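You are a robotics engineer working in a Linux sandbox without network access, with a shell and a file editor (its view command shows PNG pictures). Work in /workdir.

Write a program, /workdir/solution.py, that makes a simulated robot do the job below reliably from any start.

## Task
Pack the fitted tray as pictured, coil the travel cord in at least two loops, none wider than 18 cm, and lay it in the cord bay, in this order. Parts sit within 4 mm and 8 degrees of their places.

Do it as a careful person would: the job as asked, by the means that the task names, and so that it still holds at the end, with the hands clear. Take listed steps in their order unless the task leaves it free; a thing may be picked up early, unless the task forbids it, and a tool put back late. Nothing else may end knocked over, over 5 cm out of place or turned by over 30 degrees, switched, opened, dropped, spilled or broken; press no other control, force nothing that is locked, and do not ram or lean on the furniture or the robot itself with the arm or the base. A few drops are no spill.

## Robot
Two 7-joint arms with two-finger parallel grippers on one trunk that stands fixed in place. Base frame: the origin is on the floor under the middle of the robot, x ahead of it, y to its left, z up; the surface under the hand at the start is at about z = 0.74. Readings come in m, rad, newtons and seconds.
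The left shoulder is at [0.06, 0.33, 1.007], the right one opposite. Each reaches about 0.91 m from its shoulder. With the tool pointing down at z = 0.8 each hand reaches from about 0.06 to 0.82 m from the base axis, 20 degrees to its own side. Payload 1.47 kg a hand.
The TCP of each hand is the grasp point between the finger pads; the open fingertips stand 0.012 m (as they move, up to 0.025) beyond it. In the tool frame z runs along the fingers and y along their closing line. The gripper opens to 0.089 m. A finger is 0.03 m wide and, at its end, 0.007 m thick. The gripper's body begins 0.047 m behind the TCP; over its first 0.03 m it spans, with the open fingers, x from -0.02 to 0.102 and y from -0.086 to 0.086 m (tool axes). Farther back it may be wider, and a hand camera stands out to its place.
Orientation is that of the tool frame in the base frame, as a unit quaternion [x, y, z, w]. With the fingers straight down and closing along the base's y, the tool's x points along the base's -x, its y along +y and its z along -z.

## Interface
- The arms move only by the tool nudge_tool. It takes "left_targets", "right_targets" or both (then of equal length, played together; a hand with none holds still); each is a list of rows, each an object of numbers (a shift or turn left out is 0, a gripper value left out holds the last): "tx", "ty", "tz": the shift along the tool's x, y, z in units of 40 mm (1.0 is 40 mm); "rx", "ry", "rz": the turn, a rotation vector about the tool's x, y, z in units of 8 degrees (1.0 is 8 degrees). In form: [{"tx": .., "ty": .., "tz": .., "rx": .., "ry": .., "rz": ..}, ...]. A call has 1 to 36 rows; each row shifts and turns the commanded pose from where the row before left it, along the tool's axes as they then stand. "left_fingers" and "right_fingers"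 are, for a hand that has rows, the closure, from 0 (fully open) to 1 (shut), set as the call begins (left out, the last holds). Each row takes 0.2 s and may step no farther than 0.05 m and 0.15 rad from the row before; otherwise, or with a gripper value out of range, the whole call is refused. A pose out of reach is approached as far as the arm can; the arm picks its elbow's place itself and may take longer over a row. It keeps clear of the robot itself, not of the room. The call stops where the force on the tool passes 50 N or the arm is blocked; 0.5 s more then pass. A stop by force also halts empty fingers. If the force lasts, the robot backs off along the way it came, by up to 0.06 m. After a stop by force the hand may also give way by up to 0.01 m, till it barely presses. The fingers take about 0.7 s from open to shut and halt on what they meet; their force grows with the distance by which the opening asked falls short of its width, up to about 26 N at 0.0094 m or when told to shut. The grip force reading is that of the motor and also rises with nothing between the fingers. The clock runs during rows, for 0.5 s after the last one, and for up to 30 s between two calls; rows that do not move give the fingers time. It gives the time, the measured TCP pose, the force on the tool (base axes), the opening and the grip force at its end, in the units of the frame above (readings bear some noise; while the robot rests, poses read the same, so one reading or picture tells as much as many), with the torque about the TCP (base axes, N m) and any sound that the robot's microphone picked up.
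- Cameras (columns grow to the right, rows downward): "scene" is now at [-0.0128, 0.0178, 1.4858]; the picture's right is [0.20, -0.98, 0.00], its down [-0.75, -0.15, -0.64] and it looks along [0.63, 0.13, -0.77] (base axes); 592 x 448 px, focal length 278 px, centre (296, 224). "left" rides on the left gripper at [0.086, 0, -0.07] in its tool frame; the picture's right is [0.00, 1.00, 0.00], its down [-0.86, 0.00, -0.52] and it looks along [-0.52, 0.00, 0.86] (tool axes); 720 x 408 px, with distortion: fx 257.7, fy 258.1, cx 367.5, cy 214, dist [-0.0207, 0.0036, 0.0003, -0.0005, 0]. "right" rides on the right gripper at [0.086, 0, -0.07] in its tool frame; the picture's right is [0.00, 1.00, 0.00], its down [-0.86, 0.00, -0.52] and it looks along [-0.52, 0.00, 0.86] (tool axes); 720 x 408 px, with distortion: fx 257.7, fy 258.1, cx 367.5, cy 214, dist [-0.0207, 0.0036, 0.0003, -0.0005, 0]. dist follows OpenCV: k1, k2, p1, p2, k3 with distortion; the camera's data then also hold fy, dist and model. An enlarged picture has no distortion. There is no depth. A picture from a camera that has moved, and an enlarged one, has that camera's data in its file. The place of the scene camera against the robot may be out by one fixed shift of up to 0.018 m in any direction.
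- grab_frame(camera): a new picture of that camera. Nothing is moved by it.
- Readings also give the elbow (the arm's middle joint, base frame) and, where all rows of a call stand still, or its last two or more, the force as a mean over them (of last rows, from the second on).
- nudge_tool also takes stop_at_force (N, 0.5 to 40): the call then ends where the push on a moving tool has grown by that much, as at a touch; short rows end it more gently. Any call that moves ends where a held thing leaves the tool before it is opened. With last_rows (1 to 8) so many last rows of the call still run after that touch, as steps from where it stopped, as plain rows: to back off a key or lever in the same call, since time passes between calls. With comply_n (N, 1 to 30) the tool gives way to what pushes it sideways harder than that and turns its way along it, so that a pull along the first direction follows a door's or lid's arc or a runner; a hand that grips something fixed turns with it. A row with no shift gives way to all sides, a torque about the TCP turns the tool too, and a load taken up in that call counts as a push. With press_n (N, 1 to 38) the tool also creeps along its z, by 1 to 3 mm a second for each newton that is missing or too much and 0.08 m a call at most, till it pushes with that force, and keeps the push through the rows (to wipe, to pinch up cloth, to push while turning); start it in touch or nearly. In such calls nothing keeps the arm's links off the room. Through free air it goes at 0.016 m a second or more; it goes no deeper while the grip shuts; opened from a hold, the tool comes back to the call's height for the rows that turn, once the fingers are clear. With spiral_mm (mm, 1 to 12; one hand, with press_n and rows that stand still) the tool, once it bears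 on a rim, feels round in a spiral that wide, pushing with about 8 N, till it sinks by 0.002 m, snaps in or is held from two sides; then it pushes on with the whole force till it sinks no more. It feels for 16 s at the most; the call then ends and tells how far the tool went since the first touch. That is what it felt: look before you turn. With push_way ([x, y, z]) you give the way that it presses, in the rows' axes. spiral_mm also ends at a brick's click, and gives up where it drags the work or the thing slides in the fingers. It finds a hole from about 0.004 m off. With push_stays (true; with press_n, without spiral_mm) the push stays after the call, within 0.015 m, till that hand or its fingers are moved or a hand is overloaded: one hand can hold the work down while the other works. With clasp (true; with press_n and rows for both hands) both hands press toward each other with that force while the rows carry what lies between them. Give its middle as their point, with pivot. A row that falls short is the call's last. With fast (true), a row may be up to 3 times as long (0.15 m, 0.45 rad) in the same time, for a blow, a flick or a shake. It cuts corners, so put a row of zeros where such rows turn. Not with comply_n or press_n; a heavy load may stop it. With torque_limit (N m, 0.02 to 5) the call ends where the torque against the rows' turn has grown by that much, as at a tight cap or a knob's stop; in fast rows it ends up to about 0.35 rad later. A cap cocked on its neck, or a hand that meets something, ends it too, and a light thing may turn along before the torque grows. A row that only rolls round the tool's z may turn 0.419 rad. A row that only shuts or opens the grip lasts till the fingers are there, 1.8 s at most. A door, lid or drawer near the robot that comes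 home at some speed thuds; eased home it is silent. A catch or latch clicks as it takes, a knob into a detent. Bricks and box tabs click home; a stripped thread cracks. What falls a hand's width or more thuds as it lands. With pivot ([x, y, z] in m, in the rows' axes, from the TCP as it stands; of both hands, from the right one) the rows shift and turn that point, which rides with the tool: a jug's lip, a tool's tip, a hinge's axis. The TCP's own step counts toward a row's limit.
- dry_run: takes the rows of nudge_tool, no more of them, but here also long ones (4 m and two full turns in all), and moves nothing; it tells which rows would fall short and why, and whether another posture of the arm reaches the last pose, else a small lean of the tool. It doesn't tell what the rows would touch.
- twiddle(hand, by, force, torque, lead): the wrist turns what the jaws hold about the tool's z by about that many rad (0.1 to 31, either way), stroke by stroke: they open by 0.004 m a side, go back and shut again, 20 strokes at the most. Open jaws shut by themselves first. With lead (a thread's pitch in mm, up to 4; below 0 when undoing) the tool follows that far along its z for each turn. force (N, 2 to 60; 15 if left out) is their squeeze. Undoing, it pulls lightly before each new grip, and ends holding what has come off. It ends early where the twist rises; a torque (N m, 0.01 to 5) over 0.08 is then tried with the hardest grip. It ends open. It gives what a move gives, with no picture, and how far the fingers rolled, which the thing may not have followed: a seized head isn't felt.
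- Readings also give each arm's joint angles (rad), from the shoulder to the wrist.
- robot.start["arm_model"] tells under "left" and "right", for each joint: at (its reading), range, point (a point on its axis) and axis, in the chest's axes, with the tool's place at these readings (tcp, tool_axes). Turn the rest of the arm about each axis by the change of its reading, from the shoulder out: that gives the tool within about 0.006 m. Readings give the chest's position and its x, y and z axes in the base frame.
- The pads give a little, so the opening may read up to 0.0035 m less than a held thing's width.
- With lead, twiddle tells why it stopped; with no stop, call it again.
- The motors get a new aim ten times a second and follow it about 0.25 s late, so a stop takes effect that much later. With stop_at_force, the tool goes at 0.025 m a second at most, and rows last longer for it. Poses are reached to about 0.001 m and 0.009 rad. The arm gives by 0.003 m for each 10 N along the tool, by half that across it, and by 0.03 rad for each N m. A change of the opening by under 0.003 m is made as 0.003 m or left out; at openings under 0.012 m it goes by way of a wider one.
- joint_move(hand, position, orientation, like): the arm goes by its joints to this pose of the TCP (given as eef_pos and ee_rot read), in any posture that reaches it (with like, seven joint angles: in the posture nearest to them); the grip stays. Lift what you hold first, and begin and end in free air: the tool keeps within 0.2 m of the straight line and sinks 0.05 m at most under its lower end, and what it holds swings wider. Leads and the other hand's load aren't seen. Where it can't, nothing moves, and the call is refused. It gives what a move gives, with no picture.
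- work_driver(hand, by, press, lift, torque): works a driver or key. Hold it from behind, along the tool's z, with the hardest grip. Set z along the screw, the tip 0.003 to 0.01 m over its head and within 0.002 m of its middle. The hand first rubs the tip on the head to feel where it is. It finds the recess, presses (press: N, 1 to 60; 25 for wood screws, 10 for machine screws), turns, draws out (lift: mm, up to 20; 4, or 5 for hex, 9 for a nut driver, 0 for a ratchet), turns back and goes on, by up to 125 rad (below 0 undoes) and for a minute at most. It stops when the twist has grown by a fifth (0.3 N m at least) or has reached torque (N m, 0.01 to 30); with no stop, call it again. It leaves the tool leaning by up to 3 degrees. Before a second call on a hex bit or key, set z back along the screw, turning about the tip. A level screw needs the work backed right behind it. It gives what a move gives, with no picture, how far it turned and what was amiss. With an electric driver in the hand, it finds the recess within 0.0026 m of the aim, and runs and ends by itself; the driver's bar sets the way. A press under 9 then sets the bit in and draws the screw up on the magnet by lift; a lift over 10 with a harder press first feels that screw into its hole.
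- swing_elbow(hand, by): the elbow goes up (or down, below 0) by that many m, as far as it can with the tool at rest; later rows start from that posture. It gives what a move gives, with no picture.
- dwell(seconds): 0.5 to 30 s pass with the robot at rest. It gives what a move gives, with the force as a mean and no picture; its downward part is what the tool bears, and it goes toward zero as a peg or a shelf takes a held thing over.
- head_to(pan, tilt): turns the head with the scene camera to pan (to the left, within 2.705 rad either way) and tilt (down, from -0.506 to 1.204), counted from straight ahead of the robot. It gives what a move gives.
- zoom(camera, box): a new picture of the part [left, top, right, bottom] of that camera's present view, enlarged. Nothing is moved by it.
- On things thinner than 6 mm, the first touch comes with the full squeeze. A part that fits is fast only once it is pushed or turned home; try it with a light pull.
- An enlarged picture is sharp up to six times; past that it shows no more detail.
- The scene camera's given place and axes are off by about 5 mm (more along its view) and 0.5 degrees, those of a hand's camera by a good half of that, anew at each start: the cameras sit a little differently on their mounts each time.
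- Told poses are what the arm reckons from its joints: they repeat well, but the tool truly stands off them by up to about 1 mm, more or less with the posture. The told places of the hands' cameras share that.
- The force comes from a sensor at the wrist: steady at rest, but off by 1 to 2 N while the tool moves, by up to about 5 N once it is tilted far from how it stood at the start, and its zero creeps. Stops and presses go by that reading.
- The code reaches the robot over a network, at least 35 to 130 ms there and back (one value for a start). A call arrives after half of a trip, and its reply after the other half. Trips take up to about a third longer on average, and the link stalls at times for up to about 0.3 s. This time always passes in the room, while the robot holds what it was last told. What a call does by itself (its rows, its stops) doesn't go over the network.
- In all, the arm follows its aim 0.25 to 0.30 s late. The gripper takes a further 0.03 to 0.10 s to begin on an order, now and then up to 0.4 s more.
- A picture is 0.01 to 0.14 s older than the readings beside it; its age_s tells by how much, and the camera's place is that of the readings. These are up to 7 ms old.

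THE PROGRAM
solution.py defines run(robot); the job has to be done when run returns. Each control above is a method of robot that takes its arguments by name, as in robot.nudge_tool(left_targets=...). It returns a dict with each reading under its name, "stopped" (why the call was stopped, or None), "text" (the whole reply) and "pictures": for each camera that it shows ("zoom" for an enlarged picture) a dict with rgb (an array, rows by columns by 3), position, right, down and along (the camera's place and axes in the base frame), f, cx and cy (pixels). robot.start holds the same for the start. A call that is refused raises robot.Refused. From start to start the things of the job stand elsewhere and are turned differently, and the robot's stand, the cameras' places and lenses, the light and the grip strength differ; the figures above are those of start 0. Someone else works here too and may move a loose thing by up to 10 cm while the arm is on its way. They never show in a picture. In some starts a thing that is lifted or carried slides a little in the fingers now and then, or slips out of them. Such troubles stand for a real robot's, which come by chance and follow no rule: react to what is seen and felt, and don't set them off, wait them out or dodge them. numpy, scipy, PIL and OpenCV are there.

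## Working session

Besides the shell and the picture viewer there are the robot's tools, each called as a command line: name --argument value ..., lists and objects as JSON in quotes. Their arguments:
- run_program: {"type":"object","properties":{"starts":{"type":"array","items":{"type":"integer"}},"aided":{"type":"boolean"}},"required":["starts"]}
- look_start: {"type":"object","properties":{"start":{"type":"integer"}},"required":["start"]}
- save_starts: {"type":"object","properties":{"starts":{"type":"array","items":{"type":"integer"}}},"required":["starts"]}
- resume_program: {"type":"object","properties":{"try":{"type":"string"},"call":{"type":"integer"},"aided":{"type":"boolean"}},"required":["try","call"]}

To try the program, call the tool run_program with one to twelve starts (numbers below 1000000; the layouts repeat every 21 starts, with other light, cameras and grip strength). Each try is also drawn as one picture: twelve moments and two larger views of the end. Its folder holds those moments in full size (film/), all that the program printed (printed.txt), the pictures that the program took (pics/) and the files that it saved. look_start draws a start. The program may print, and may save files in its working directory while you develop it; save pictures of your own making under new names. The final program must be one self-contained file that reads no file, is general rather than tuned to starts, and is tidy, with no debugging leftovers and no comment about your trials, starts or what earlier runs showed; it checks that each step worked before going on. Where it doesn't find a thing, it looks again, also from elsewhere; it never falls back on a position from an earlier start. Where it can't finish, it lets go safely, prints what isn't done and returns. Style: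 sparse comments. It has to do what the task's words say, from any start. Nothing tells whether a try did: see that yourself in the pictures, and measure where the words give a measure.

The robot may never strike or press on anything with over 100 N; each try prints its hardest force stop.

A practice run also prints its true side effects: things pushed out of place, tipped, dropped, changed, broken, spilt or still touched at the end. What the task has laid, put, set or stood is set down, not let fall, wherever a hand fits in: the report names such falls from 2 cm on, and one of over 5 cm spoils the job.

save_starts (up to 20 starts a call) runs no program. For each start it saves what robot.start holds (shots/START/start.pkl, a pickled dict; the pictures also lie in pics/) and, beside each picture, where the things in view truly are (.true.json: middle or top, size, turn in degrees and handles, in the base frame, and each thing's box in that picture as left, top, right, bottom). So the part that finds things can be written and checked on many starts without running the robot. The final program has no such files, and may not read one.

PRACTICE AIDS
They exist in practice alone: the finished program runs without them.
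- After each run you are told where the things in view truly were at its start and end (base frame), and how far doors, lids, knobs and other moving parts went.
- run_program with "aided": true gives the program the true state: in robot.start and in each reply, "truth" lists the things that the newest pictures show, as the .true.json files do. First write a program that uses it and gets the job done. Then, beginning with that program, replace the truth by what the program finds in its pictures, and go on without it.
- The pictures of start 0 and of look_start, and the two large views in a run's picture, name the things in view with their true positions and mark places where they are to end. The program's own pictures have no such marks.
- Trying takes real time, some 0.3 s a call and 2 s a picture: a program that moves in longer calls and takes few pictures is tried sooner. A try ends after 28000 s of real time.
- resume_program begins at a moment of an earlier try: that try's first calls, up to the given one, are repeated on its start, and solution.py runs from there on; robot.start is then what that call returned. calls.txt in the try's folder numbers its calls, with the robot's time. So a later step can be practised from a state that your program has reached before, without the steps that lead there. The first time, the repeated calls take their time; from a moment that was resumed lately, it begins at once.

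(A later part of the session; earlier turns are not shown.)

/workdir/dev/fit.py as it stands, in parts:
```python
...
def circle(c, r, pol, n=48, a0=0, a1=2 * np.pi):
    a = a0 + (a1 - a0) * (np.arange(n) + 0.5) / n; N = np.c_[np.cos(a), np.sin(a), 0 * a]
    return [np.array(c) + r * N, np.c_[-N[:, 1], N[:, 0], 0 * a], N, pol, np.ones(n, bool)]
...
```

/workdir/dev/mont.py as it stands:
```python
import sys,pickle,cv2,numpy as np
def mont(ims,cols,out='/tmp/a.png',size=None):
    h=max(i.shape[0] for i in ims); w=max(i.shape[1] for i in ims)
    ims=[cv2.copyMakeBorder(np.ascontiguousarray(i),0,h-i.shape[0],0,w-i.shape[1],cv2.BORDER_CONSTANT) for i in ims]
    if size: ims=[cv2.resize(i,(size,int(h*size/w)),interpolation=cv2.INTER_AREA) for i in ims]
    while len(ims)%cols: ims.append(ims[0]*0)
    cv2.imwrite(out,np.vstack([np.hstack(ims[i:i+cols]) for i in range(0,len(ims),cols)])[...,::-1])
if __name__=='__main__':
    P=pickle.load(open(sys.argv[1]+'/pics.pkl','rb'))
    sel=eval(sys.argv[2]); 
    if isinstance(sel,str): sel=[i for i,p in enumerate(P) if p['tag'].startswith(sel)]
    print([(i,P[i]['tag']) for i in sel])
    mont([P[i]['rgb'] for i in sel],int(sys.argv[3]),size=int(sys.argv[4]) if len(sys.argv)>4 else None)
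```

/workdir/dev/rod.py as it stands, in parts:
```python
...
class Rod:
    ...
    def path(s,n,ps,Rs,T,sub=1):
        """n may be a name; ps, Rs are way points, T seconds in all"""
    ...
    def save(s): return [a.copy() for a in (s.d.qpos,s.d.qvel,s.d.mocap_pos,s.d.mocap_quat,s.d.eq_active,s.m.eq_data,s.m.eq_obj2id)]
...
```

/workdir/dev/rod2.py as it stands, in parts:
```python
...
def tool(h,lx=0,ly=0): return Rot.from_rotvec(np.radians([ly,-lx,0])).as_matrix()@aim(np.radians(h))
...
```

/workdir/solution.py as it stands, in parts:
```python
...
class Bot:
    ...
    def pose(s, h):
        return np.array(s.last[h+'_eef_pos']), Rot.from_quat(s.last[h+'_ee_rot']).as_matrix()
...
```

```bash
mkdir -p /workdir/dev/src; cd /workdir/dev/src; cat > 00_head.py <<'E'
"""Pack the fitted tray as its leaflet shows, then coil the travel cord into the cord bay."""
import itertools

import cv2
import numpy as np
from scipy.ndimage import gaussian_filter1d
from scipy.optimize import least_squares
from scipy.spatial import cKDTree
from scipy.spatial.transform import Rotation as Rot

TABLE = 0.74
FLOOR = TABLE + 0.005
RIM = TABLE + 0.0288
UP = np.array([0.0, 0.0, 1.0])
FULL_GAP = 0.0889


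class Trouble(Exception):
    """A step did not work out and may be tried again."""


def vec(*values):
    return np.array(values, float)


def unit(v):
    return v / (np.linalg.norm(v, axis=-1, keepdims=True) + 1e-12)


def turn(rotvec):
    return Rot.from_rotvec(rotvec).as_matrix()


def yawed(angle):
    return turn(np.multiply.outer(angle, UP))


def rotvec(R):
    return Rot.from_matrix(R).as_rotvec()


def heading(v):
    return np.arctan2(v[..., 1], v[..., 0])


def wrap(angle, period=2 * np.pi):
    return (angle + period / 2) % period - period / 2


def aim(yaw=0.0, pitch=0.0, roll=0.0):
    """Fingers down, tipped toward the heading yaw by pitch; at roll 0 the camera leads."""
    return Rot.from_euler("ZYZ", [yaw, -pitch, roll]).as_matrix() @ np.diag([1.0, -1.0, -1.0])


E
cat > 10_arm.py <<'E'
# ---------------------------------------------------------------- arms

def tip_depth(gap):
    """How far the fingertips stand beyond the TCP at this opening."""
    return np.sqrt(0.055 ** 2 - (gap / 2 - 0.009) ** 2) - 0.03004


class Chain:
    """Kinematics of one arm, for many postures at once."""

    def __init__(self, start, side):
        model = start["arm_model"][side]
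        origin, axes = np.array(start["chest position"]), np.array(start["chest axes"])
        self.at = np.array(model["at"])
        self.low, self.high = np.array(model["range"]).T
        self.points = origin + np.array(model["point"]) @ axes
        self.axes = unit(np.array(model["axis"]) @ axes)
        self.tcp = origin + np.array(model["tcp"]) @ axes
        self.tool = turn(rotvec((np.array(model["tool_axes"]) @ axes).T))
        self.cross = np.array([np.cross(np.eye(3), a) for a in self.axes])
        self.shoulder = self.points[0]

    def forward(self, q):
        q = np.atleast_2d(q)
        R, t = np.tile(np.eye(3), (len(q), 1, 1)), np.zeros((len(q), 3))
        points, axes = np.zeros((2, len(q), 7, 3))
        for i, K in enumerate(self.cross):
            points[:, i], axes[:, i] = R @ self.points[i] + t, R @ self.axes[i]
            d = (q[:, i] - self.at[i])[:, None, None]
            R = R @ (np.eye(3) + np.sin(d) * K + (1 - np.cos(d)) * (K @ K))
            t = points[:, i] - R @ self.points[i]
        return R @ self.tcp + t, R @ self.tool, points, axes

    def inverse(self, p, R, q=None, steps=40):
        """Joint angles with the elbow high, and how far they miss the pose."""
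        p, R = np.atleast_2d(p), np.reshape(R, (-1, 3, 3))
        if q is None:
            q = np.tile([0, 0.3, 0, 1.5, 0, 1.3, 0], (len(p), 1))
            q[:, 0] = np.sign(self.axes[0, 2]) * heading(p - self.shoulder)
            _, Q, _, axes = self.forward(q)
            Q = turn(np.cross(Q[:, :, 2], R[:, :, 2])) @ Q
            sine = (np.cross(Q[:, :, 0], R[:, :, 0]) * R[:, :, 2]).sum(1) * (axes[:, 6, 2] * -1).round()
            q[:, 6] = np.arctan2(sine, (Q[:, :, 0] * R[:, :, 0]).sum(1))
        q = np.array(np.broadcast_to(q, (len(p), 7)))
        for i in range(steps):
            t, Q, points, axes = self.forward(q)
            miss = np.c_[p - t, 0.3 * rotvec(R @ Q.transpose(0, 2, 1))]
            Jt = np.concatenate([np.cross(axes, t[:, None] - points), 0.3 * axes], 2)
            J = Jt.transpose(0, 2, 1)
            wish = np.zeros_like(q)
            wish[:, 2] = -0.3 * q[:, 2] * (i < steps - 8)
            rest = miss[..., None] - J @ wish[..., None]
            step = wish + (Jt @ np.linalg.solve(J @ Jt + 4e-4 * np.eye(6), rest))[..., 0]
            step *= np.minimum(1, 0.4 / (np.abs(step).max(1, keepdims=True) + 1e-9))
            q = np.clip(q + step, self.low + 0.05, self.high - 0.05)
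        return q, np.linalg.norm(miss, axis=1)


class Link:
    """The robot together with its newest readings."""

    def __init__(self, robot):
        self.robot, self.reading = robot, dict(robot.start)

    def call(self, control, **arguments):
        try:
            reply = getattr(self.robot, control)(**arguments)
        except self.robot.Refused as refusal:
            raise Trouble(f"{control} was refused: {refusal}") from None
        self.reading.update(reply)
        return reply


class Hand:
    def __init__(self, link, side):
        self.link, self.side = link, side
        self.chain = Chain(link.reading, side)
        self.mount = np.zeros(6)

    def read(self, name):
        return np.array(self.link.reading[f"{self.side}_{name}"], float)

    @property
    def p(self):
        return self.read("eef_pos")

    @property
    def R(self):
        return Rot.from_quat(self.read("ee_rot")).as_matrix()

    @property
    def gap(self):
        return float(self.read("finger_gap"))

    def rows(self, poses, step=0.035):
        p, R, rows = self.p, self.R, []
        for q, Q in poses:
            spin = rotvec(R.T @ Q)
            n = max(1, int(np.ceil(max(np.linalg.norm(q - p) / step, np.linalg.norm(spin) / 0.135))))
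            for i in range(n):
                values = np.r_[(q - p) @ R @ turn(spin * i / n) / 0.04, np.degrees(spin) / 8] / n
                rows.append(dict(zip(("tx", "ty", "tz", "rx", "ry", "rz"), values.tolist())))
            p, R = q, Q
        return rows

    def follow(self, poses, step=0.035, **options):
        """Move through the poses; gives the reason if the move was stopped."""
        rows = self.rows(poses, step)
        for i in range(0, len(rows), 36):
            reply = self.link.call("nudge_tool", **{f"{self.side}_targets": rows[i:i + 36]}, **options)
            if reply["stopped"]:
                return reply["stopped"]
        return None

    def move(self, p, R=None, step=0.035, **options):
        return self.follow([(np.array(p, float), self.R if R is None else R)], step, **options)

    def jump(self, p, R, like=None):
        """Go to a pose in free air by the joints."""
        if like is None:
            q, miss = self.chain.inverse(p, R)
            if miss[0] > 0.002:
                raise Trouble("a pose is out of reach")
            like = q[0]
        reply = self.link.call("joint_move", hand=self.side, position=np.array(p, float).tolist(),
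                               orientation=Rot.from_matrix(R).as_quat().tolist(), like=like.tolist())
        if reply["stopped"]:
            raise Trouble(f"the {self.side} arm was stopped: {reply['stopped']}")

    def fingers(self, gap):
        closure = float(np.clip(1 - gap / FULL_GAP, 0, 1))
        self.link.call("nudge_tool", **{f"{self.side}_targets": [{}], f"{self.side}_fingers": closure})
        return self.gap

    def look(self, point=None, size=0.1):
        """An undistorted picture: the whole view, or enlarged round a point."""
        box = [0, 0, 720, 408]
        if point is not None:
            c = ((point - self.p) @ self.R - CAMERA_AT) @ CAMERA_AXES
            half = np.clip(129 * size / c[2], 34, 204) * vec(720 / 408, 1)
            middle = np.clip(vec(367, 214) + 258 * c[:2] / c[2], half, vec(720, 408) - half)
            box = np.r_[middle - half, middle + half].round().astype(int).tolist()
        picture = self.link.call("zoom", camera=self.side, box=box)["pictures"]["zoom"]
        return View(picture, self.p, self.gap, self.mount)


E
cat > 20_view.py <<'E'
# ---------------------------------------------------------------- pictures

CAMERA_AT = vec(0.086, 0, -0.07)
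CAMERA_AXES = turn(rotvec(np.array([[0, 1, 0], [-0.8565, 0, -0.5161], [-0.5161, 0, 0.8565]]).T))


def box_points(x, y, z):
    return np.array(list(itertools.product(x, y, z)), float)


def gripper_pieces(gap):
    """Convex pieces that cover the gripper, in tool axes."""
    tip, half = tip_depth(gap), gap / 2
    pieces = [box_points((-0.02, 0.03), (-0.06, 0.06), (-0.065, -0.047))]
    for sign in (-1, 1):
        pad = box_points((-0.016, 0.016), (half - 0.001, half + 0.008), (tip - 0.045, tip + 0.001))
        back = box_points((-0.016, 0.016), (half, half + 0.017), (tip - 0.045, tip - 0.02))
        lever = box_points((-0.016, 0.018), (0.005, half * 0.6 + 0.055), (-0.06, -0.05))
        pieces += [np.r_[pad, back] * [1, sign, 1], np.r_[back[::2], lever] * [1, sign, 1]]
    return pieces


class View:
    """A picture of a hand camera with its place; mount is that hand's correction."""

    def __init__(self, picture, tcp, gap, mount):
        self.rgb = cv2.GaussianBlur(np.asarray(picture["rgb"], np.float32), (0, 0), 0.7)
        self.f, self.centre = picture["f"], vec(picture["cx"], picture["cy"]) - 0.5
        self.told = turn(rotvec(np.array([picture["right"], picture["down"], picture["along"]]).T))
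        self.tcp, self.gap, self.tool = tcp, gap, self.told @ CAMERA_AXES.T
        self.place(mount)

    def place(self, mount):
        self.p = self.tcp + self.tool @ CAMERA_AT + self.told @ mount[:3]
        self.axes = self.told @ turn(mount[3:])

    def project(self, X):
        c = (X - self.p) @ self.axes
        return self.centre + self.f * c[..., :2] / np.maximum(c[..., 2:], 1e-3)

    def on_plane(self, uv, z):
        ray = np.concatenate([(uv - self.centre) / self.f, np.ones_like(uv[..., :1])], -1) @ self.axes.T
        return self.p + ray * (z - self.p[2]) / np.minimum(ray[..., 2:], -1e-3)

    def cover(self, pieces):
        mask = np.zeros(self.rgb.shape[:2], np.uint8)
        for piece in pieces:
            hull = cv2.convexHull(np.clip(self.project(piece), -2e4, 2e4).astype(np.float32))
            cv2.fillConvexPoly(mask, (hull * 8).round().astype(np.int32), 1, shift=3)
        return mask > 0

    def gripper(self):
        return self.cover([self.tcp + piece @ self.tool.T for piece in gripper_pieces(self.gap)])


def sample(image, uv, outside=np.nan):
    """Interpolated values of an image at any array of pixel places."""
    flat = np.asarray(uv, np.float32).reshape(-1, 2)
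    grid = np.r_[flat, np.zeros((-len(flat) % 1024, 2), np.float32)].reshape(-1, 1024, 2)
    values = cv2.remap(image, grid, None, cv2.INTER_LINEAR, borderMode=cv2.BORDER_CONSTANT,
                       borderValue=(outside,) * 4)
    return values.reshape(-1, *image.shape[2:])[:len(flat)].reshape(*uv.shape[:-1], *image.shape[2:])


def disc(radius):
    return cv2.getStructuringElement(cv2.MORPH_ELLIPSE, (2 * int(round(radius)) + 1,) * 2)


E
cat > 60_trace.py <<'E'
# ---------------------------------------------------------------- tracing the cord

CORD_LENGTH = 1.10
CORD_STEP = 0.01


def cord_evidence(view):
    """Per pixel: 1 on thin black lines, about a half where it cannot be told, else 0."""
    grey = view.rgb.mean(2)
    width = view.f * 0.005 / max(view.p[2] - FLOOR, 0.1)
    ground = cv2.morphologyEx(grey, cv2.MORPH_CLOSE, disc(2.2 * width))
    level = np.median(grey)
    black = np.clip((0.85 - grey / level) / 0.4, 0, 1)
    thin = np.clip((0.85 - grey / (ground + 1)) / 0.45, 0, 1)
    evidence = black * np.maximum(thin, 0.45)
    evidence[view.gripper()] = 0.45
    return cv2.GaussianBlur(evidence.astype(np.float32), (0, 0), 0.25 * width)


def trace_cord(views, root, way, tray, beam=250):
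    """The cord's middle line from its root on, by a beam search over all views; with its support."""
    maps = [cord_evidence(view) for view in views]
    widths = [view.f * 0.0035 / (view.p[2] - FLOOR) for view in views]
    bends = np.array(list(itertools.product(np.arange(-4, 5) * 0.09, np.arange(-2, 3) * 0.11)))
    shifts = np.array(list(itertools.product(*[np.arange(-3, 4) * 0.002] * 3)))
    paths = (root + shifts)[:, None]
    angles = np.tile([heading(way), np.arcsin(way[2])], (len(paths), 1))
    last, cost, support = np.zeros((len(paths), 2)), 2e4 * (shifts ** 2).sum(1), np.zeros((len(paths), 0))
    for _ in range(int(round(CORD_LENGTH / CORD_STEP))):
        a = angles[:, None] + bends
        step = CORD_STEP * np.stack([np.cos(a[..., 0]) * np.cos(a[..., 1]),
                                     np.sin(a[..., 0]) * np.cos(a[..., 1]), np.sin(a[..., 1])], -1)
        ends = paths[:, -1, None] + step
        seen = np.array([sample(m, v.project(np.stack([ends, ends - step / 2])), 0.45).mean(0)
                         for m, v in zip(maps, views)])
        lowest = np.where((np.abs(ends - tray)[..., :2] < [0.125, 0.188]).all(-1), FLOOR, TABLE)
        height = ends[..., 2] - lowest - 0.0025
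        prior = (cost[:, None] + 2.0 * (bends ** 2).sum(1) + 2.0 * ((bends - last[:, None]) ** 2).sum(-1)
                 + 0.5 * np.abs(height) + 150 * np.maximum(-0.002 - height, 0))
        picks = np.argsort((prior + 2 * (1 - seen.mean(0))).ravel())[:8 * beam]
        cells = np.c_[ends.reshape(-1, 3)[picks] / [0.002, 0.002, 0.003], a.reshape(-1, 2)[picks] / 0.15]
        picks = picks[np.sort(np.unique(cells.round() @ 1009.0 ** np.arange(5), return_index=True)[1])]
        i, j = np.unravel_index(picks[:3 * beam], prior.shape)
        seen = seen[:, i, j]
        if paths.shape[1] > 12:
            for k, view in enumerate(views):  # pixels that the path already explains count less
                old, new = view.project(paths[:, :-10]), view.project(ends[i, j])[:, None]
                n = np.arange(len(i))
                near = np.clip(((old[i] - new) ** 2).sum(-1).argmin(1), 1, old.shape[1] - 2)
                along, off = unit(old[i, near + 1] - old[i, near - 1]), new[:, 0] - old[i, near]
                off -= along * np.clip((off * along).sum(1), -2 * widths[k], 2 * widths[k])[:, None]
                seen[k, n] *= np.clip(np.linalg.norm(off, axis=1) / widths[k], 0.5, 1)
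        total = prior[i, j] + 2 * (1 - seen.mean(0))
        keep = np.argsort(total)[:beam]
        i, j, cost = i[keep], j[keep], total[keep]
        paths, angles, last = np.concatenate([paths[i], ends[i, j, None]], 1), a[i, j], bends[j]
        support = np.c_[support[i], seen.mean(0)[keep]]
    return paths[0], support[0]


E
cd /workdir; cat > dev/shim.py <<'E'
import pickle
def shim(robot):
    if 'arm_model' not in robot.start:
        r = robot.dwell(seconds=0.5); robot.start.update({k: v for k, v in r.items() if k != 'pictures'})
        robot.start['chest position'] = [0, 0, 0]; robot.start['chest axes'] = np.eye(3); robot.start['arm_model'] = {}
        for h, g in (('left', 1), ('right', -1)):
            y = .33 * g
            robot.start['arm_model'][h] = dict(at=[0] * 7, range=[[-3.05433, 3.05433], [-2.02458, 2.05949], [-3.05433, 3.05433], [-0.05236, 3.15905], [-3.05433, 3.05433], [-1.65806, 3.10669], [-3.05433, 3.05433]],
                 point=[[.06, y, 1.007], [.06, y, 1.007], [.06, y, 1.3], [.1125, y, 1.3], [.035, y, 1.6425], [.035, y, 1.6425], [-.041, y, 1.7395]],
                 axis=[[0, 0, -g], [0, 1., 0]] * 3 + [[0, 0, -g]], tcp=[-.041, y, 1.8893], tool_axes=np.diag([-1., -1, 1]))
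SAVED = []; TAG = ['']
_init = View.__init__
def _keep(self, picture, tcp, gap, mount):
    _init(self, picture, tcp, gap, mount); self.n = len(SAVED)
    SAVED.append(dict(picture, tcp=tcp, gap=gap, mount=np.array(mount), tag=TAG[0]))
View.__init__ = _keep
def dump(): pickle.dump(SAVED, open('pics.pkl', 'wb'))
CAL0 = {'left': np.array([-2.0, 0.8, -8.1, 0.7, -0.3, 2.3]) / 1000, 'right': np.array([-3.2, -0.4, 3.5, -0.3, -0.9, -4.3]) / 1000}
np.set_printoptions(precision=4, suppress=True, linewidth=200)
E
cat > dev/lib.py <<'E'
import glob as _g, os as _o
for _f in sorted(_g.glob('/workdir/dev/src/*.py')): exec(compile(open(_f).read(), _f, 'exec'))
import pickle, time, sys
from mont import mont
np.set_printoptions(precision=4, suppress=True, linewidth=200)
def load(run, tag=None):
    d = sorted(_g.glob(f'/workdir/runs/{run}*'))[0]; out = []
    for p in pickle.load(open(d + '/pics.pkl', 'rb')):
        if 'mount' in p and (tag is None or p['tag'] == tag):
            v = View(p, p['tcp'], p['gap'], p['mount']); v.raw = p; v.tag = p['tag']; out.append(v)
    return out
def dots(v, X, col=(255, 0, 0), im=None, r=1.2):
    im = np.ascontiguousarray(v.raw['rgb']).copy() if im is None else im
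    for u in v.project(np.reshape(X, (-1, 3))):
        if np.abs(u).max() < 5e3: cv2.circle(im, tuple(np.round(u * 16).astype(int)), int(r * 16), col, -1, cv2.LINE_AA, 4)
    return im
def fakestart():
    return pickle.load(open('/workdir/shots/0/start.pkl', 'rb'))
E
cat > dev/mk.sh <<'E'
#!/bin/sh
cd /workdir; cat dev/src/*.py dev/shim.py "$@" > solution.py; python3 -m py_compile solution.py
E
chmod +x dev/mk.sh
cat > dev/t_ik.py <<'E'
from lib import *
s=fakestart(); g=np.random.default_rng(0)
for side in ('left','right'):
    c=Chain(s,side); q=np.c_[g.uniform(-.8,.8,300),g.uniform(-.3,1,300),np.zeros(300),g.uniform(.6,2.4,300),g.uniform(-.5,.5,300),g.uniform(.3,1.8,300),g.uniform(-2.9,2.9,300)]
    p,R,_,_=c.forward(q); ok=R[:,2,2]<-.5; t=time.time(); Q,m=c.inverse(p[ok],R[ok]); print(side,ok.sum(),(m<.001).mean(),np.abs(Q-q[ok]).max(1).round(2)[:12],time.time()-t, c.forward(s[side+'_joint angles'])[0]-s[side+'_eef_pos'])
E
python3 dev/t_ik.py
```

```text
left 234 0.9957264957264957 [0. 0. 0. 0. 0. 0. 0. 0. 0. 0. 0. 0.] 0.06824994087219238 [[0.0004 0.0004 0.0004]]
right 240 0.9958333333333333 [0.   0.01 0.   0.   0.   0.   0.   0.   0.   0.   0.   0.  ] 0.06357598304748535 [[0.0001 0.0007 0.0005]]
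```

```bash
cd /workdir; cat >> dev/src/20_view.py <<'E'
def viewpoint(eye, target, facing=0.0):
    """The tool pose at which its camera looks from eye at target, the picture's top toward facing."""
    along = unit(target - eye)
    right = unit(np.cross(along, yawed(facing)[:, 0] + 0.3 * UP))
    R = np.array([right, np.cross(along, right), along]).T @ CAMERA_AXES.T
    return eye - R @ CAMERA_AT, R


E
cat > dev/e_flip.py <<'E'
TRAYC = vec(.625, .11, 0)
def tool(h, lx=0, ly=0): return turn(np.radians([ly, -lx, 0])) @ aim(np.radians(h))
def stroke(hand, keys, step=.025):
    poses = []
    for a, b in zip(keys, keys[1:]):
        n = max(1, int(np.ceil(max(np.linalg.norm(b[:3] - a[:3]) / step, abs(b[3] - a[3]) / 7.4))))
        poses += [(k[:3], tool(*k[3:])) for k in np.linspace(a, b, n + 1)[1:]]
    s = hand.follow(poses); print('stroke', s, hand.p - keys[-1][:3], np.degrees(np.linalg.norm(rotvec(hand.R.T @ tool(*keys[-1][3:])))).round(1), hand.read('joint angles'), hand.gap)
def survey(hand, tag, eyes=((.45, .25), (.62, .1), (.45, -.02)), at=(.53, .1)):
    TAG[0] = tag; V = []
    for e in eyes:
        hand.jump(*viewpoint(vec(*e, 1.1), vec(*at, .74))); V.append(hand.look())
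    X, s = trace_cord(V, TRAYC + vec(-.084, .002, .781), vec(-.196, -.98, 0), TRAYC); print(tag, 'support', s.mean().round(2), s.min().round(2)); np.save(f'trace_{tag}.npy', X)
    return X
def run(robot):
    shim(robot); link = Link(robot); L, R = Hand(link, 'left'), Hand(link, 'right'); L.mount, R.mount = CAL0['left'], CAL0['right']
    try:
        robot.head_to(pan=0.1, tilt=0.87)
        R.jump(vec(.3, -.35, 1.0), aim(0)); L.fingers(.089)
        X = survey(L, 'a')
        p = X[25]; h = np.degrees(heading(X[27] - X[23])); h = (h + 360) % 360 - 360; print('grip', p, h)
        k = vec(p[0], p[1], TABLE + .0255, max(h, -165), 0, 0)
        L.jump(k[:3] + .08 * UP, tool(k[3])); L.fingers(.03); stroke(L, [k + vec(0, 0, .08, 0, 0, 0), k]); print(L.fingers(0), L.read('gripper_force'))
        mid = vec(.591, .003, .934, 14, 0, 0); up = k + (mid - k) * [.15, .15, 0, .1, 0, 0]; up[2] += .08
        keys = [k, up, mid, vec(.64, -.04, .85, 120, -16, -15), vec(.654, .03, .788, 55, -16, -15)]
        for i in range(4):
            stroke(L, keys[i:i + 2]); link.call('dwell', seconds=.5); r = robot.zoom(camera='scene', box=[150, 130, 450, 357])['pictures']['zoom']; SAVED.append(dict(r, tag=f's{i}'))
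        L.fingers(.016); L.move(L.p - .09 * L.R[:, 2]); L.move(L.p + .1 * UP); L.fingers(.089)
        X = survey(L, 'b')
    finally: dump()
E
dev/mk.sh dev/e_flip.py
```

```text
(no output)
```

resume_program --try "runs/007_start0" --call 34 --aided true

```text
start 0: the program ran to its end; ended at 93 s after 35 calls; force stops 0; side effects: none; picture: runs/010_start0/film.png
truly, at the start (base frame, m): blue travel dryer middle [0.731, 0.453, 0.761], turned -92.0 degrees; diffuser bowl middle [0.6, -0.26, 0.768], turned -70.0 degrees; styling nozzle middle [0.854, -0.149, 0.767], turned 129.0 degrees; plug adapter middle [0.645, -0.136, 0.76], turned -63.0 degrees; heat spray middle [0.748, -0.352, 0.775], turned 129.0 degrees; round brush middle [0.758, -0.195, 0.755], turned -85.0 degrees; heat spray cap middle [0.511, -0.308, 0.752], turned -66.0 degrees; travel cord middle [0.511, 0.258, 0.743]; cord bay top [0.586, 0.012, 0.745], turned -90.0 degrees; travel dryer plug middle [0.465, -0.223, 0.748], turned -180.0 degrees; lint filter middle [0.5, -0.44, 0.749], turned -90.0 degrees; motor carrier middle [0.6, -0.43, 0.752], turned -90.0 degrees; fitted tray middle [0.625, 0.11, 0.762], turned -90.0 degrees; filter cap middle [0.5, -0.53, 0.752], turned -90.0 degrees; mica sleeve middle [0.7, -0.44, 0.771], turned -90.0 degrees
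truly, at the end (base frame, m): blue travel dryer middle [0.596, 0.197, 0.781], turned -90.0 degrees; diffuser bowl middle [0.6, -0.26, 0.768], turned -70.0 degrees; styling nozzle middle [0.854, -0.149, 0.767], turned 129.0 degrees; plug adapter middle [0.645, -0.136, 0.76], turned -63.0 degrees; heat spray middle [0.748, -0.352, 0.775], turned 129.0 degrees; round brush middle [0.758, -0.195, 0.755], turned -85.0 degrees; heat spray cap middle [0.511, -0.308, 0.752], turned -66.0 degrees; travel cord middle [0.352, 0.044, 0.749]; cord bay top [0.589, 0.011, 0.745], turned -89.0 degrees; fitted tray middle [0.627, 0.109, 0.762], turned -89.0 degrees; lint filter middle [0.5, -0.44, 0.749], turned -90.0 degrees; travel dryer plug middle [0.527, -0.256, 0.748], turned -116.0 degrees; filter cap middle [0.5, -0.53, 0.752], turned -90.0 degrees; motor carrier middle [0.6, -0.43, 0.752], turned -90.0 degrees; fan rotor middle [0.6, -0.53, 0.753], turned -90.0 degrees
a support 0.55 0.45
grip [0.4435 0.216  0.7439] -258.58684723743113
stroke None [ 0.0006 -0.0011  0.0035] 0.1 [ 0.415  0.173 -0.119  2.505  0.042  0.466 -2.62 ] 0.0297
0.0 14.5
stroke stopped in row 3 (left hand): the held thing left the tool; the commanded pose is now the measured one [-0.0109  0.014  -0.037 ] 7.9 [ 0.447  0.105 -0.122  2.433  0.024  0.609 -2.402] 0.0
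stroke None [ 0.0003 -0.0002  0.0002] 0.2 [ 0.789  0.581 -0.33   1.363  0.187  1.229  0.693] 0.0
stroke None [-0.0005 -0.0008  0.0002] 0.4 [ 0.541  1.194 -0.346  0.553  0.661  1.597  2.44 ] 0.0
stroke None [ 0.0003 -0.0001 -0.0006] 0.5 [ 0.482  1.101 -0.281  0.888  0.595  1.403  1.107] 0.0
b support 0.55 0.45
```

```bash
cd /workdir; cat > dev/t_tr.py <<'E'
from lib import *
V=load(sys.argv[1],sys.argv[2]); T=vec(.625,.11,0); t=time.time()
X,s=trace_cord(V,T+vec(-.084,.002,.781),vec(-.196,-.98,0),T); print(time.time()-t,s.round(2)[::4],X[::8])
mont([dots(v,X) for v in V]+[np.repeat((cord_evidence(v)*255).astype(np.uint8)[...,None],3,2) for v in V],len(V),size=600)
E
python3 dev/t_tr.py 010 a
```

```text
0.86208176612854 [0.85 0.86 0.85 0.85 0.88 0.88 0.87 0.45 0.45 0.45 0.45 0.45 0.45 0.45 0.45 0.45 0.45 0.45 0.45 0.45 0.45 0.45 0.45 0.45 0.45 0.45 0.45 0.45] [[ 0.543   0.112   0.781 ]
 [ 0.4849  0.067   0.7788]
 [ 0.4456  0.1283  0.7625]
 [ 0.445   0.2062  0.745 ]
 [ 0.4103  0.2764  0.7406]
 [ 0.3591  0.3379  0.7406]
 [ 0.308   0.3994  0.7406]
 [ 0.2568  0.4608  0.7406]
 [ 0.2056  0.5223  0.7406]
 [ 0.1544  0.5838  0.7406]
 [ 0.1032  0.6453  0.7406]
 [ 0.0521  0.7068  0.7406]
 [ 0.0009  0.7683  0.7406]
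 [-0.0503  0.8298  0.7406]]
```

View /tmp/a.png

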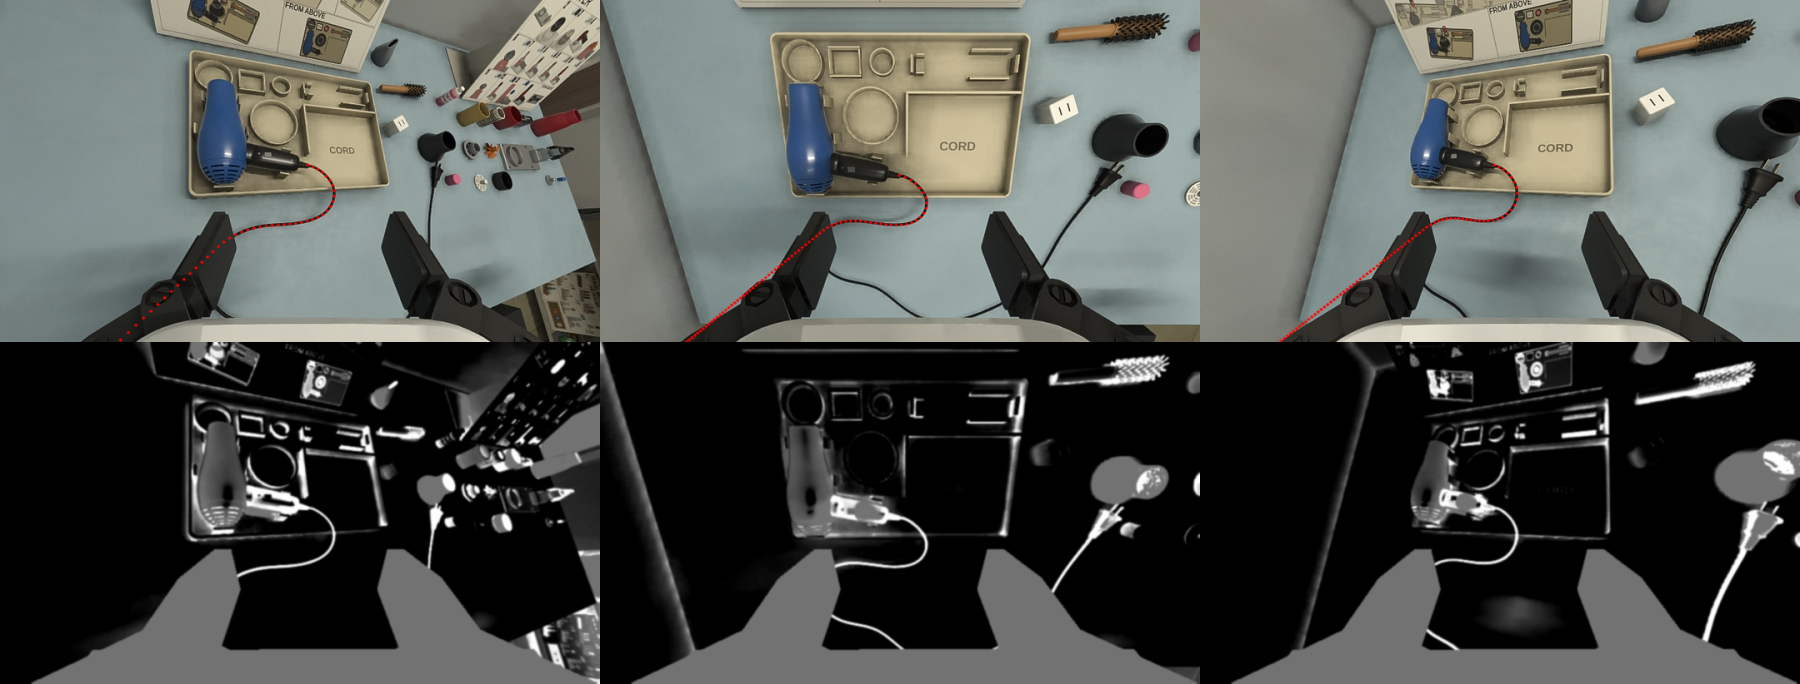

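```bash
cd /workdir; python3 - <<'E'
import re
s=open('dev/src/60_trace.py').read()
s=s.replace("black = np.clip((0.85 - grey / level) / 0.4, 0, 1)","black = np.clip((0.72 - grey / level) / 0.36, 0, 1)")
open('dev/src/60_trace.py','w').write(s)
s=open('dev/e_flip.py').read()
s=s.replace("eyes=((.45, .25), (.62, .1), (.45, -.02)), at=(.53, .1)):","eyes=((.42, .25, .36, .15), (.58, .1, .47, .08), (.42, -.05, .36, 0), (.3, .1, .3, .1))):")
s=s.replace("hand.jump(*viewpoint(vec(*e, 1.1), vec(*at, .74)))","hand.jump(*viewpoint(vec(*e[:2], 1.12), vec(*e[2:], .74)))")
s=s.replace("L.fingers(.089)","L.fingers(0)").replace("L.fingers(.03); stroke","L.fingers(.04); stroke").replace("p = X[25]; h = np.degrees(heading(X[27] - X[23]))","n = 28; p = X[n]; h = np.degrees(heading(X[n + 2] - X[n - 2]))")
open('dev/e_flip.py','w').write(s)
E
dev/mk.sh dev/e_flip.py; grep -n "tray" runs/007_start0/printed.txt | head
```

```text
(no output)
```

resume_program --try "runs/007_start0" --call 34

```text
start 0: the program crashed; ended at 52 s after 10 calls; force stops 0; side effects: none; picture: runs/011_start0/film.png
truly, at the start (base frame, m): blue travel dryer middle [0.731, 0.453, 0.761], turned -92.0 degrees; diffuser bowl middle [0.6, -0.26, 0.768], turned -70.0 degrees; styling nozzle middle [0.854, -0.149, 0.767], turned 129.0 degrees; plug adapter middle [0.645, -0.136, 0.76], turned -63.0 degrees; heat spray middle [0.748, -0.352, 0.775], turned 129.0 degrees; round brush middle [0.758, -0.195, 0.755], turned -85.0 degrees; heat spray cap middle [0.511, -0.308, 0.752], turned -66.0 degrees; travel cord middle [0.511, 0.258, 0.743]; cord bay top [0.586, 0.012, 0.745], turned -90.0 degrees; travel dryer plug middle [0.465, -0.223, 0.748], turned -180.0 degrees;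 lint filter middle [0.5, -0.44, 0.749], turned -90.0 degrees; motor carrier middle [0.6, -0.43, 0.752], turned -90.0 degrees; fitted tray middle [0.625, 0.11, 0.762], turned -90.0 degrees; filter cap middle [0.5, -0.53, 0.752], turned -90.0 degrees; mica sleeve middle [0.7, -0.44, 0.771], turned -90.0 degrees
truly, at the end (base frame, m): blue travel dryer middle [0.595, 0.199, 0.781], turned -90.0 degrees; diffuser bowl middle [0.6, -0.26, 0.768], turned -70.0 degrees; styling nozzle middle [0.854, -0.149, 0.767], turned 129.0 degrees; plug adapter middle [0.645, -0.136, 0.76], turned -63.0 degrees; heat spray middle [0.748, -0.352, 0.775], turned 129.0 degrees; round brush middle [0.758, -0.195, 0.755], turned -85.0 degrees; heat spray cap middle [0.511, -0.308, 0.752], turned -66.0 degrees; travel cord middle [0.352, 0.044, 0.749]; cord bay top [0.586, 0.012, 0.745], turned -90.0 degrees; lint filter middle [0.5, -0.44, 0.749], turned -90.0 degrees; travel dryer plug middle [0.527, -0.256, 0.748], turned -116.0 degrees; filter cap middle [0.5, -0.53, 0.752], turned -90.0 degrees; motor carrier middle [0.6, -0.43, 0.752], turned -90.0 degrees; fan rotor middle [0.6, -0.53, 0.753], turned -90.0 degrees
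Traceback (most recent call last):
  File "solution.py", line 375, in run
    X = survey(L, 'a')
  File "solution.py", line 367, in survey
    hand.jump(*viewpoint(vec(*e[:2], 1.12), vec(*e[2:], .74))); V.append(hand.look())
    ~~~~~~~~~^^^^^^^^^^^^^^^^^^^^^^^^^^^^^^^^^^^^^^^^^^^^^^^^^
  File "solution.py", line 182, in jump
    raise Trouble(f"the {self.side} arm was stopped: {reply['stopped']}")
<run_path>.Trouble: the left arm was stopped: stopped (left hand): the arm was blocked (forearm on something outside); the commanded pose is now the measured one
```

```bash
cd /workdir; tail -12 runs/011_start0/calls.txt | cut -c1-300; cat > /tmp/t.py <<'E'
import sys; sys.path.insert(0,'/workdir/dev')
from lib import *
s=fakestart(); c=Chain(s,'left')
for e in ((.42, .25, .36, .15), (.58, .1, .47, .08), (.42, -.05, .36, 0), (.3, .1, .3, .1)):
    p,R=viewpoint(vec(*e[:2], 1.12), vec(*e[2:], .74)); q,m=c.inverse(p,R); print(p,R[:,2],q,m); print(c.forward(q)[2][0,3:])
E
python3 /tmp/t.py
```

```text
33 40.4 s grab_frame
34 40.5 s zoom
35 41.7 s head_to
36 42.8 s joint_move
37 44.2 s nudge_tool
38 45.5 s joint_move
39 45.6 s zoom
40 47.4 s joint_move
41 47.5 s zoom
42 49.1 s joint_move
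43 49.2 s zoom
44 51.5 s joint_move
[0.3673 0.2281 1.0249] [ 0.3793 -0.2754 -0.8833] [[ 0.227  -0.9287 -0.0114  2.7575  0.2343  0.8739  0.0808]] [0.]
[[-0.1381  0.3763  1.2245]
 [ 0.2043  0.2998  1.2121]
 [ 0.2043  0.2998  1.2121]
 [ 0.3105  0.2694  1.1573]]
[0.515  0.096  1.0303] [ 0.2579 -0.06   -0.9643] [[ 0.502  -0.0817  0.      2.0299 -0.0886  0.9367  0.5352]] [0.]
[[0.0847 0.3164 1.3033]
 [0.3889 0.1497 1.2492]
 [0.3889 0.1497 1.2492]
 [0.4764 0.105  1.1747]]
[ 0.3668 -0.0389  1.0233] [ 0.377   0.142  -0.9153] [[ 1.0556 -0.0596  0.0002  2.0039 -0.4473  1.168   1.2413]] [0.]
[[ 0.0769  0.2996  1.3026]
 [ 0.2481 -0.0024  1.2498]
 [ 0.2481 -0.0024  1.2498]
 [ 0.3104 -0.0601  1.1605]]
[0.2625 0.1    1.0157] [ 0.5161  0.     -0.8565] [[ 1.1546 -0.8386  0.0219  2.6963 -0.5385  1.1171  1.3704]] [0.]
[[-0.0153  0.4968  1.2419]
 [ 0.1222  0.1745  1.2193]
 [ 0.1222  0.1745  1.2193]
 [ 0.1852  0.1     1.144 ]]
```

View /workdir/runs/011_start0/film.png

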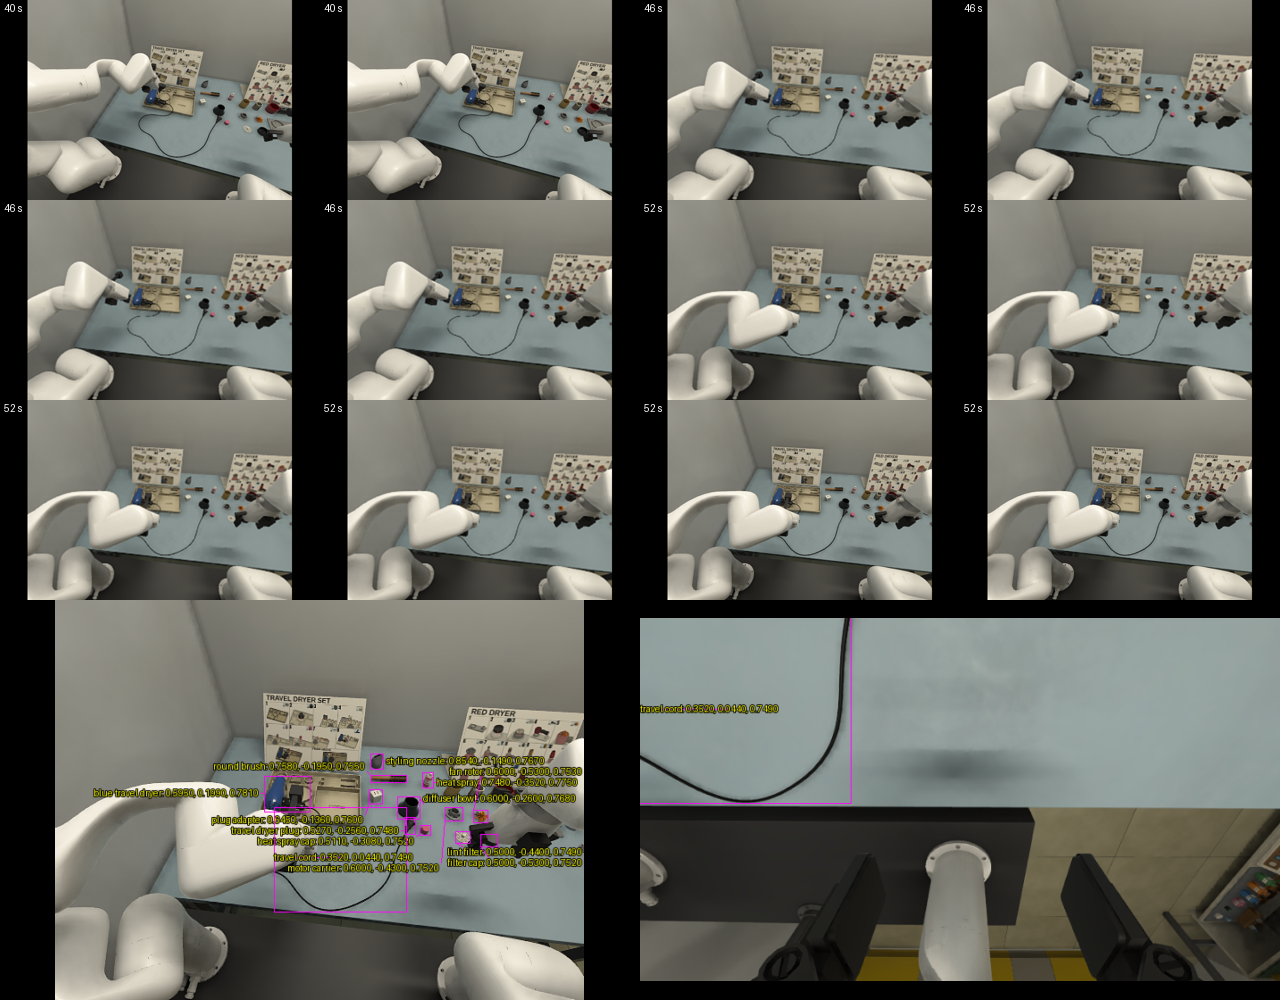

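```bash
cd /workdir; python3 - <<'E'
s=open('dev/e_flip.py').read()
s=s.replace("eyes=((.42, .25, .36, .15), (.58, .1, .47, .08), (.42, -.05, .36, 0), (.3, .1, .3, .1))):","eyes=((.42, -.25, .42, -.25), (.62, -.05, .52, -.02), (.35, -.05, .42, 0), (.45, .1, .45, .13))):")
s=s.replace("vec(*e[2:], .74))); V","vec(*e[2:], .74), 1.57)); V").replace("np.save(f'trace_{tag}.npy', X)","np.save(f'trace_{tag}.npy', X); hand.jump(vec(.35, -.35, 1.0), aim(0))")
s=s.replace("R.jump(vec(.3, -.35, 1.0), aim(0)); L.fingers(0)","L.jump(vec(.42, .36, 1.1), aim(0)); R.fingers(0)").replace("survey(L,","survey(R,").replace("L.move(L.p + .1 * UP); L.fingers(0)","L.move(L.p + .1 * UP); L.jump(vec(.42, .36, 1.1), aim(0))")
open('dev/e_flip.py','w').write(s)
E
dev/mk.sh dev/e_flip.py
```

```text
(no output)
```

resume_program --try "runs/007_start0" --call 34

```text
start 0: the program ran to its end; ended at 107 s after 41 calls; force stops 0; side effects: none; picture: runs/012_start0/film.png
truly, at the start (base frame, m): blue travel dryer middle [0.731, 0.453, 0.761], turned -92.0 degrees; diffuser bowl middle [0.6, -0.26, 0.768], turned -70.0 degrees; styling nozzle middle [0.854, -0.149, 0.767], turned 129.0 degrees; plug adapter middle [0.645, -0.136, 0.76], turned -63.0 degrees; heat spray middle [0.748, -0.352, 0.775], turned 129.0 degrees; round brush middle [0.758, -0.195, 0.755], turned -85.0 degrees; heat spray cap middle [0.511, -0.308, 0.752], turned -66.0 degrees; travel cord middle [0.511, 0.258, 0.743]; cord bay top [0.586, 0.012, 0.745], turned -90.0 degrees; travel dryer plug middle [0.465, -0.223, 0.748], turned -180.0 degrees; lint filter middle [0.5, -0.44, 0.749], turned -90.0 degrees; motor carrier middle [0.6, -0.43, 0.752], turned -90.0 degrees; fitted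 tray middle [0.625, 0.11, 0.762], turned -90.0 degrees; filter cap middle [0.5, -0.53, 0.752], turned -90.0 degrees; mica sleeve middle [0.7, -0.44, 0.771], turned -90.0 degrees
truly, at the end (base frame, m): blue travel dryer middle [0.597, 0.198, 0.781], turned -90.0 degrees; diffuser bowl middle [0.6, -0.26, 0.768], turned -70.0 degrees; styling nozzle middle [0.854, -0.149, 0.767], turned 129.0 degrees; plug adapter middle [0.645, -0.136, 0.76], turned -63.0 degrees; heat spray middle [0.748, -0.352, 0.775], turned 129.0 degrees; round brush middle [0.758, -0.195, 0.755], turned -85.0 degrees; heat spray cap middle [0.511, -0.308, 0.752], turned -66.0 degrees; travel cord middle [0.353, 0.044, 0.749]; cord bay top [0.59, 0.011, 0.745], turned -89.0 degrees; lint filter middle [0.5, -0.44, 0.749], turned -90.0 degrees; travel dryer plug middle [0.527, -0.256, 0.748], turned -116.0 degrees; filter cap middle [0.5, -0.53, 0.752], turned -90.0 degrees; motor carrier middle [0.6, -0.43, 0.752], turned -90.0 degrees; mica sleeve middle [0.7, -0.44, 0.771], turned -90.0 degrees
a support 0.74 0.54
grip [0.433  0.2421 0.7427] -240.56226559777974
stroke None [ 0.001  -0.0006  0.003 ] 0.1 [ 0.311  0.133 -0.075  2.564  0.028  0.445 -2.67 ] 0.0403
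0.001 3.8
stroke stopped in row 3 (left hand): the held thing left the tool; the commanded pose is now the measured one [-0.0107  0.0138 -0.0369] 7.9 [ 0.347  0.061 -0.07   2.489  0.005  0.595 -2.431] 0.0
stroke None [-0.0007 -0.0009 -0.0002] 0.3 [ 0.691  0.565 -0.188  1.368  0.105  1.218  0.737] 0.0
stroke None [-0.0001  0.0001  0.0006] 0.2 [ 0.52   1.192 -0.278  0.546  0.607  1.592  2.449] 0.0
stroke None [ 0.0004  0.     -0.0002] 0.2 [ 0.422  1.086 -0.152  0.901  0.485  1.372  1.154] 0.0
b support 0.74 0.54
```

```bash
cd /workdir; ls dev/src; python3 dev/t_tr.py 012 a | head -3; python3 - <<'E'
import numpy as np
X=np.load('runs/012_start0/trace_a.npy'); T=X[4:]-X[:-4]; a=np.degrees(np.unwrap(np.arctan2(T[:,1],T[:,0])))
print([(i+2,round(X[i+2,0],3),round(X[i+2,1],3),round(a[i])) for i in range(0,106,4)].__repr__().replace('np.float64',''))
E
```

```text
00_head.py
10_arm.py
20_view.py
60_trace.py
1.059690237045288 [0.72 0.72 0.64 0.68 0.73 0.73 0.74 0.72 0.69 0.71 0.75 0.74 0.76 0.74 0.72 0.75 0.9  0.9  0.87 0.87 0.89 0.75 0.76 0.66 0.65 0.65 0.55 0.54] [[ 0.541   0.114   0.783 ]
 [ 0.4862  0.0672  0.7797]
 [ 0.444   0.1263  0.7634]
[(2, (0.534), (0.095), -118), (6, (0.506), (0.069), -162), (10, (0.469), (0.075), -215), (14, (0.447), (0.107), -253), (18, (0.444), (0.146), -270), (22, (0.445), (0.185), -270), (26, (0.44), (0.224), -253), (30, (0.421), (0.258), -224), (34, (0.386), (0.276), -189), (38, (0.348), (0.268), -152), (42, (0.317), (0.243), -126), (46, (0.303), (0.206), -104), (50, (0.292), (0.167), -115), (54, (0.268), (0.135), -134), (58, (0.24), (0.107), -132), (62, (0.216), (0.075), -119), (66, (0.203), (0.038), -99), (70, (0.203), (-0.002), -82), (74, (0.215), (-0.04), -67), (78, (0.232), (-0.077), -63), (82, (0.252), (-0.111), -54), (86, (0.28), (-0.14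), -43), (90, (0.311), (-0.164), -29), (94, (0.348), (-0.179), -19), (98, (0.386), (-0.192), -19), (102, (0.424), (-0.206), -23), (106, (0.46), (-0.223), -28)]
```

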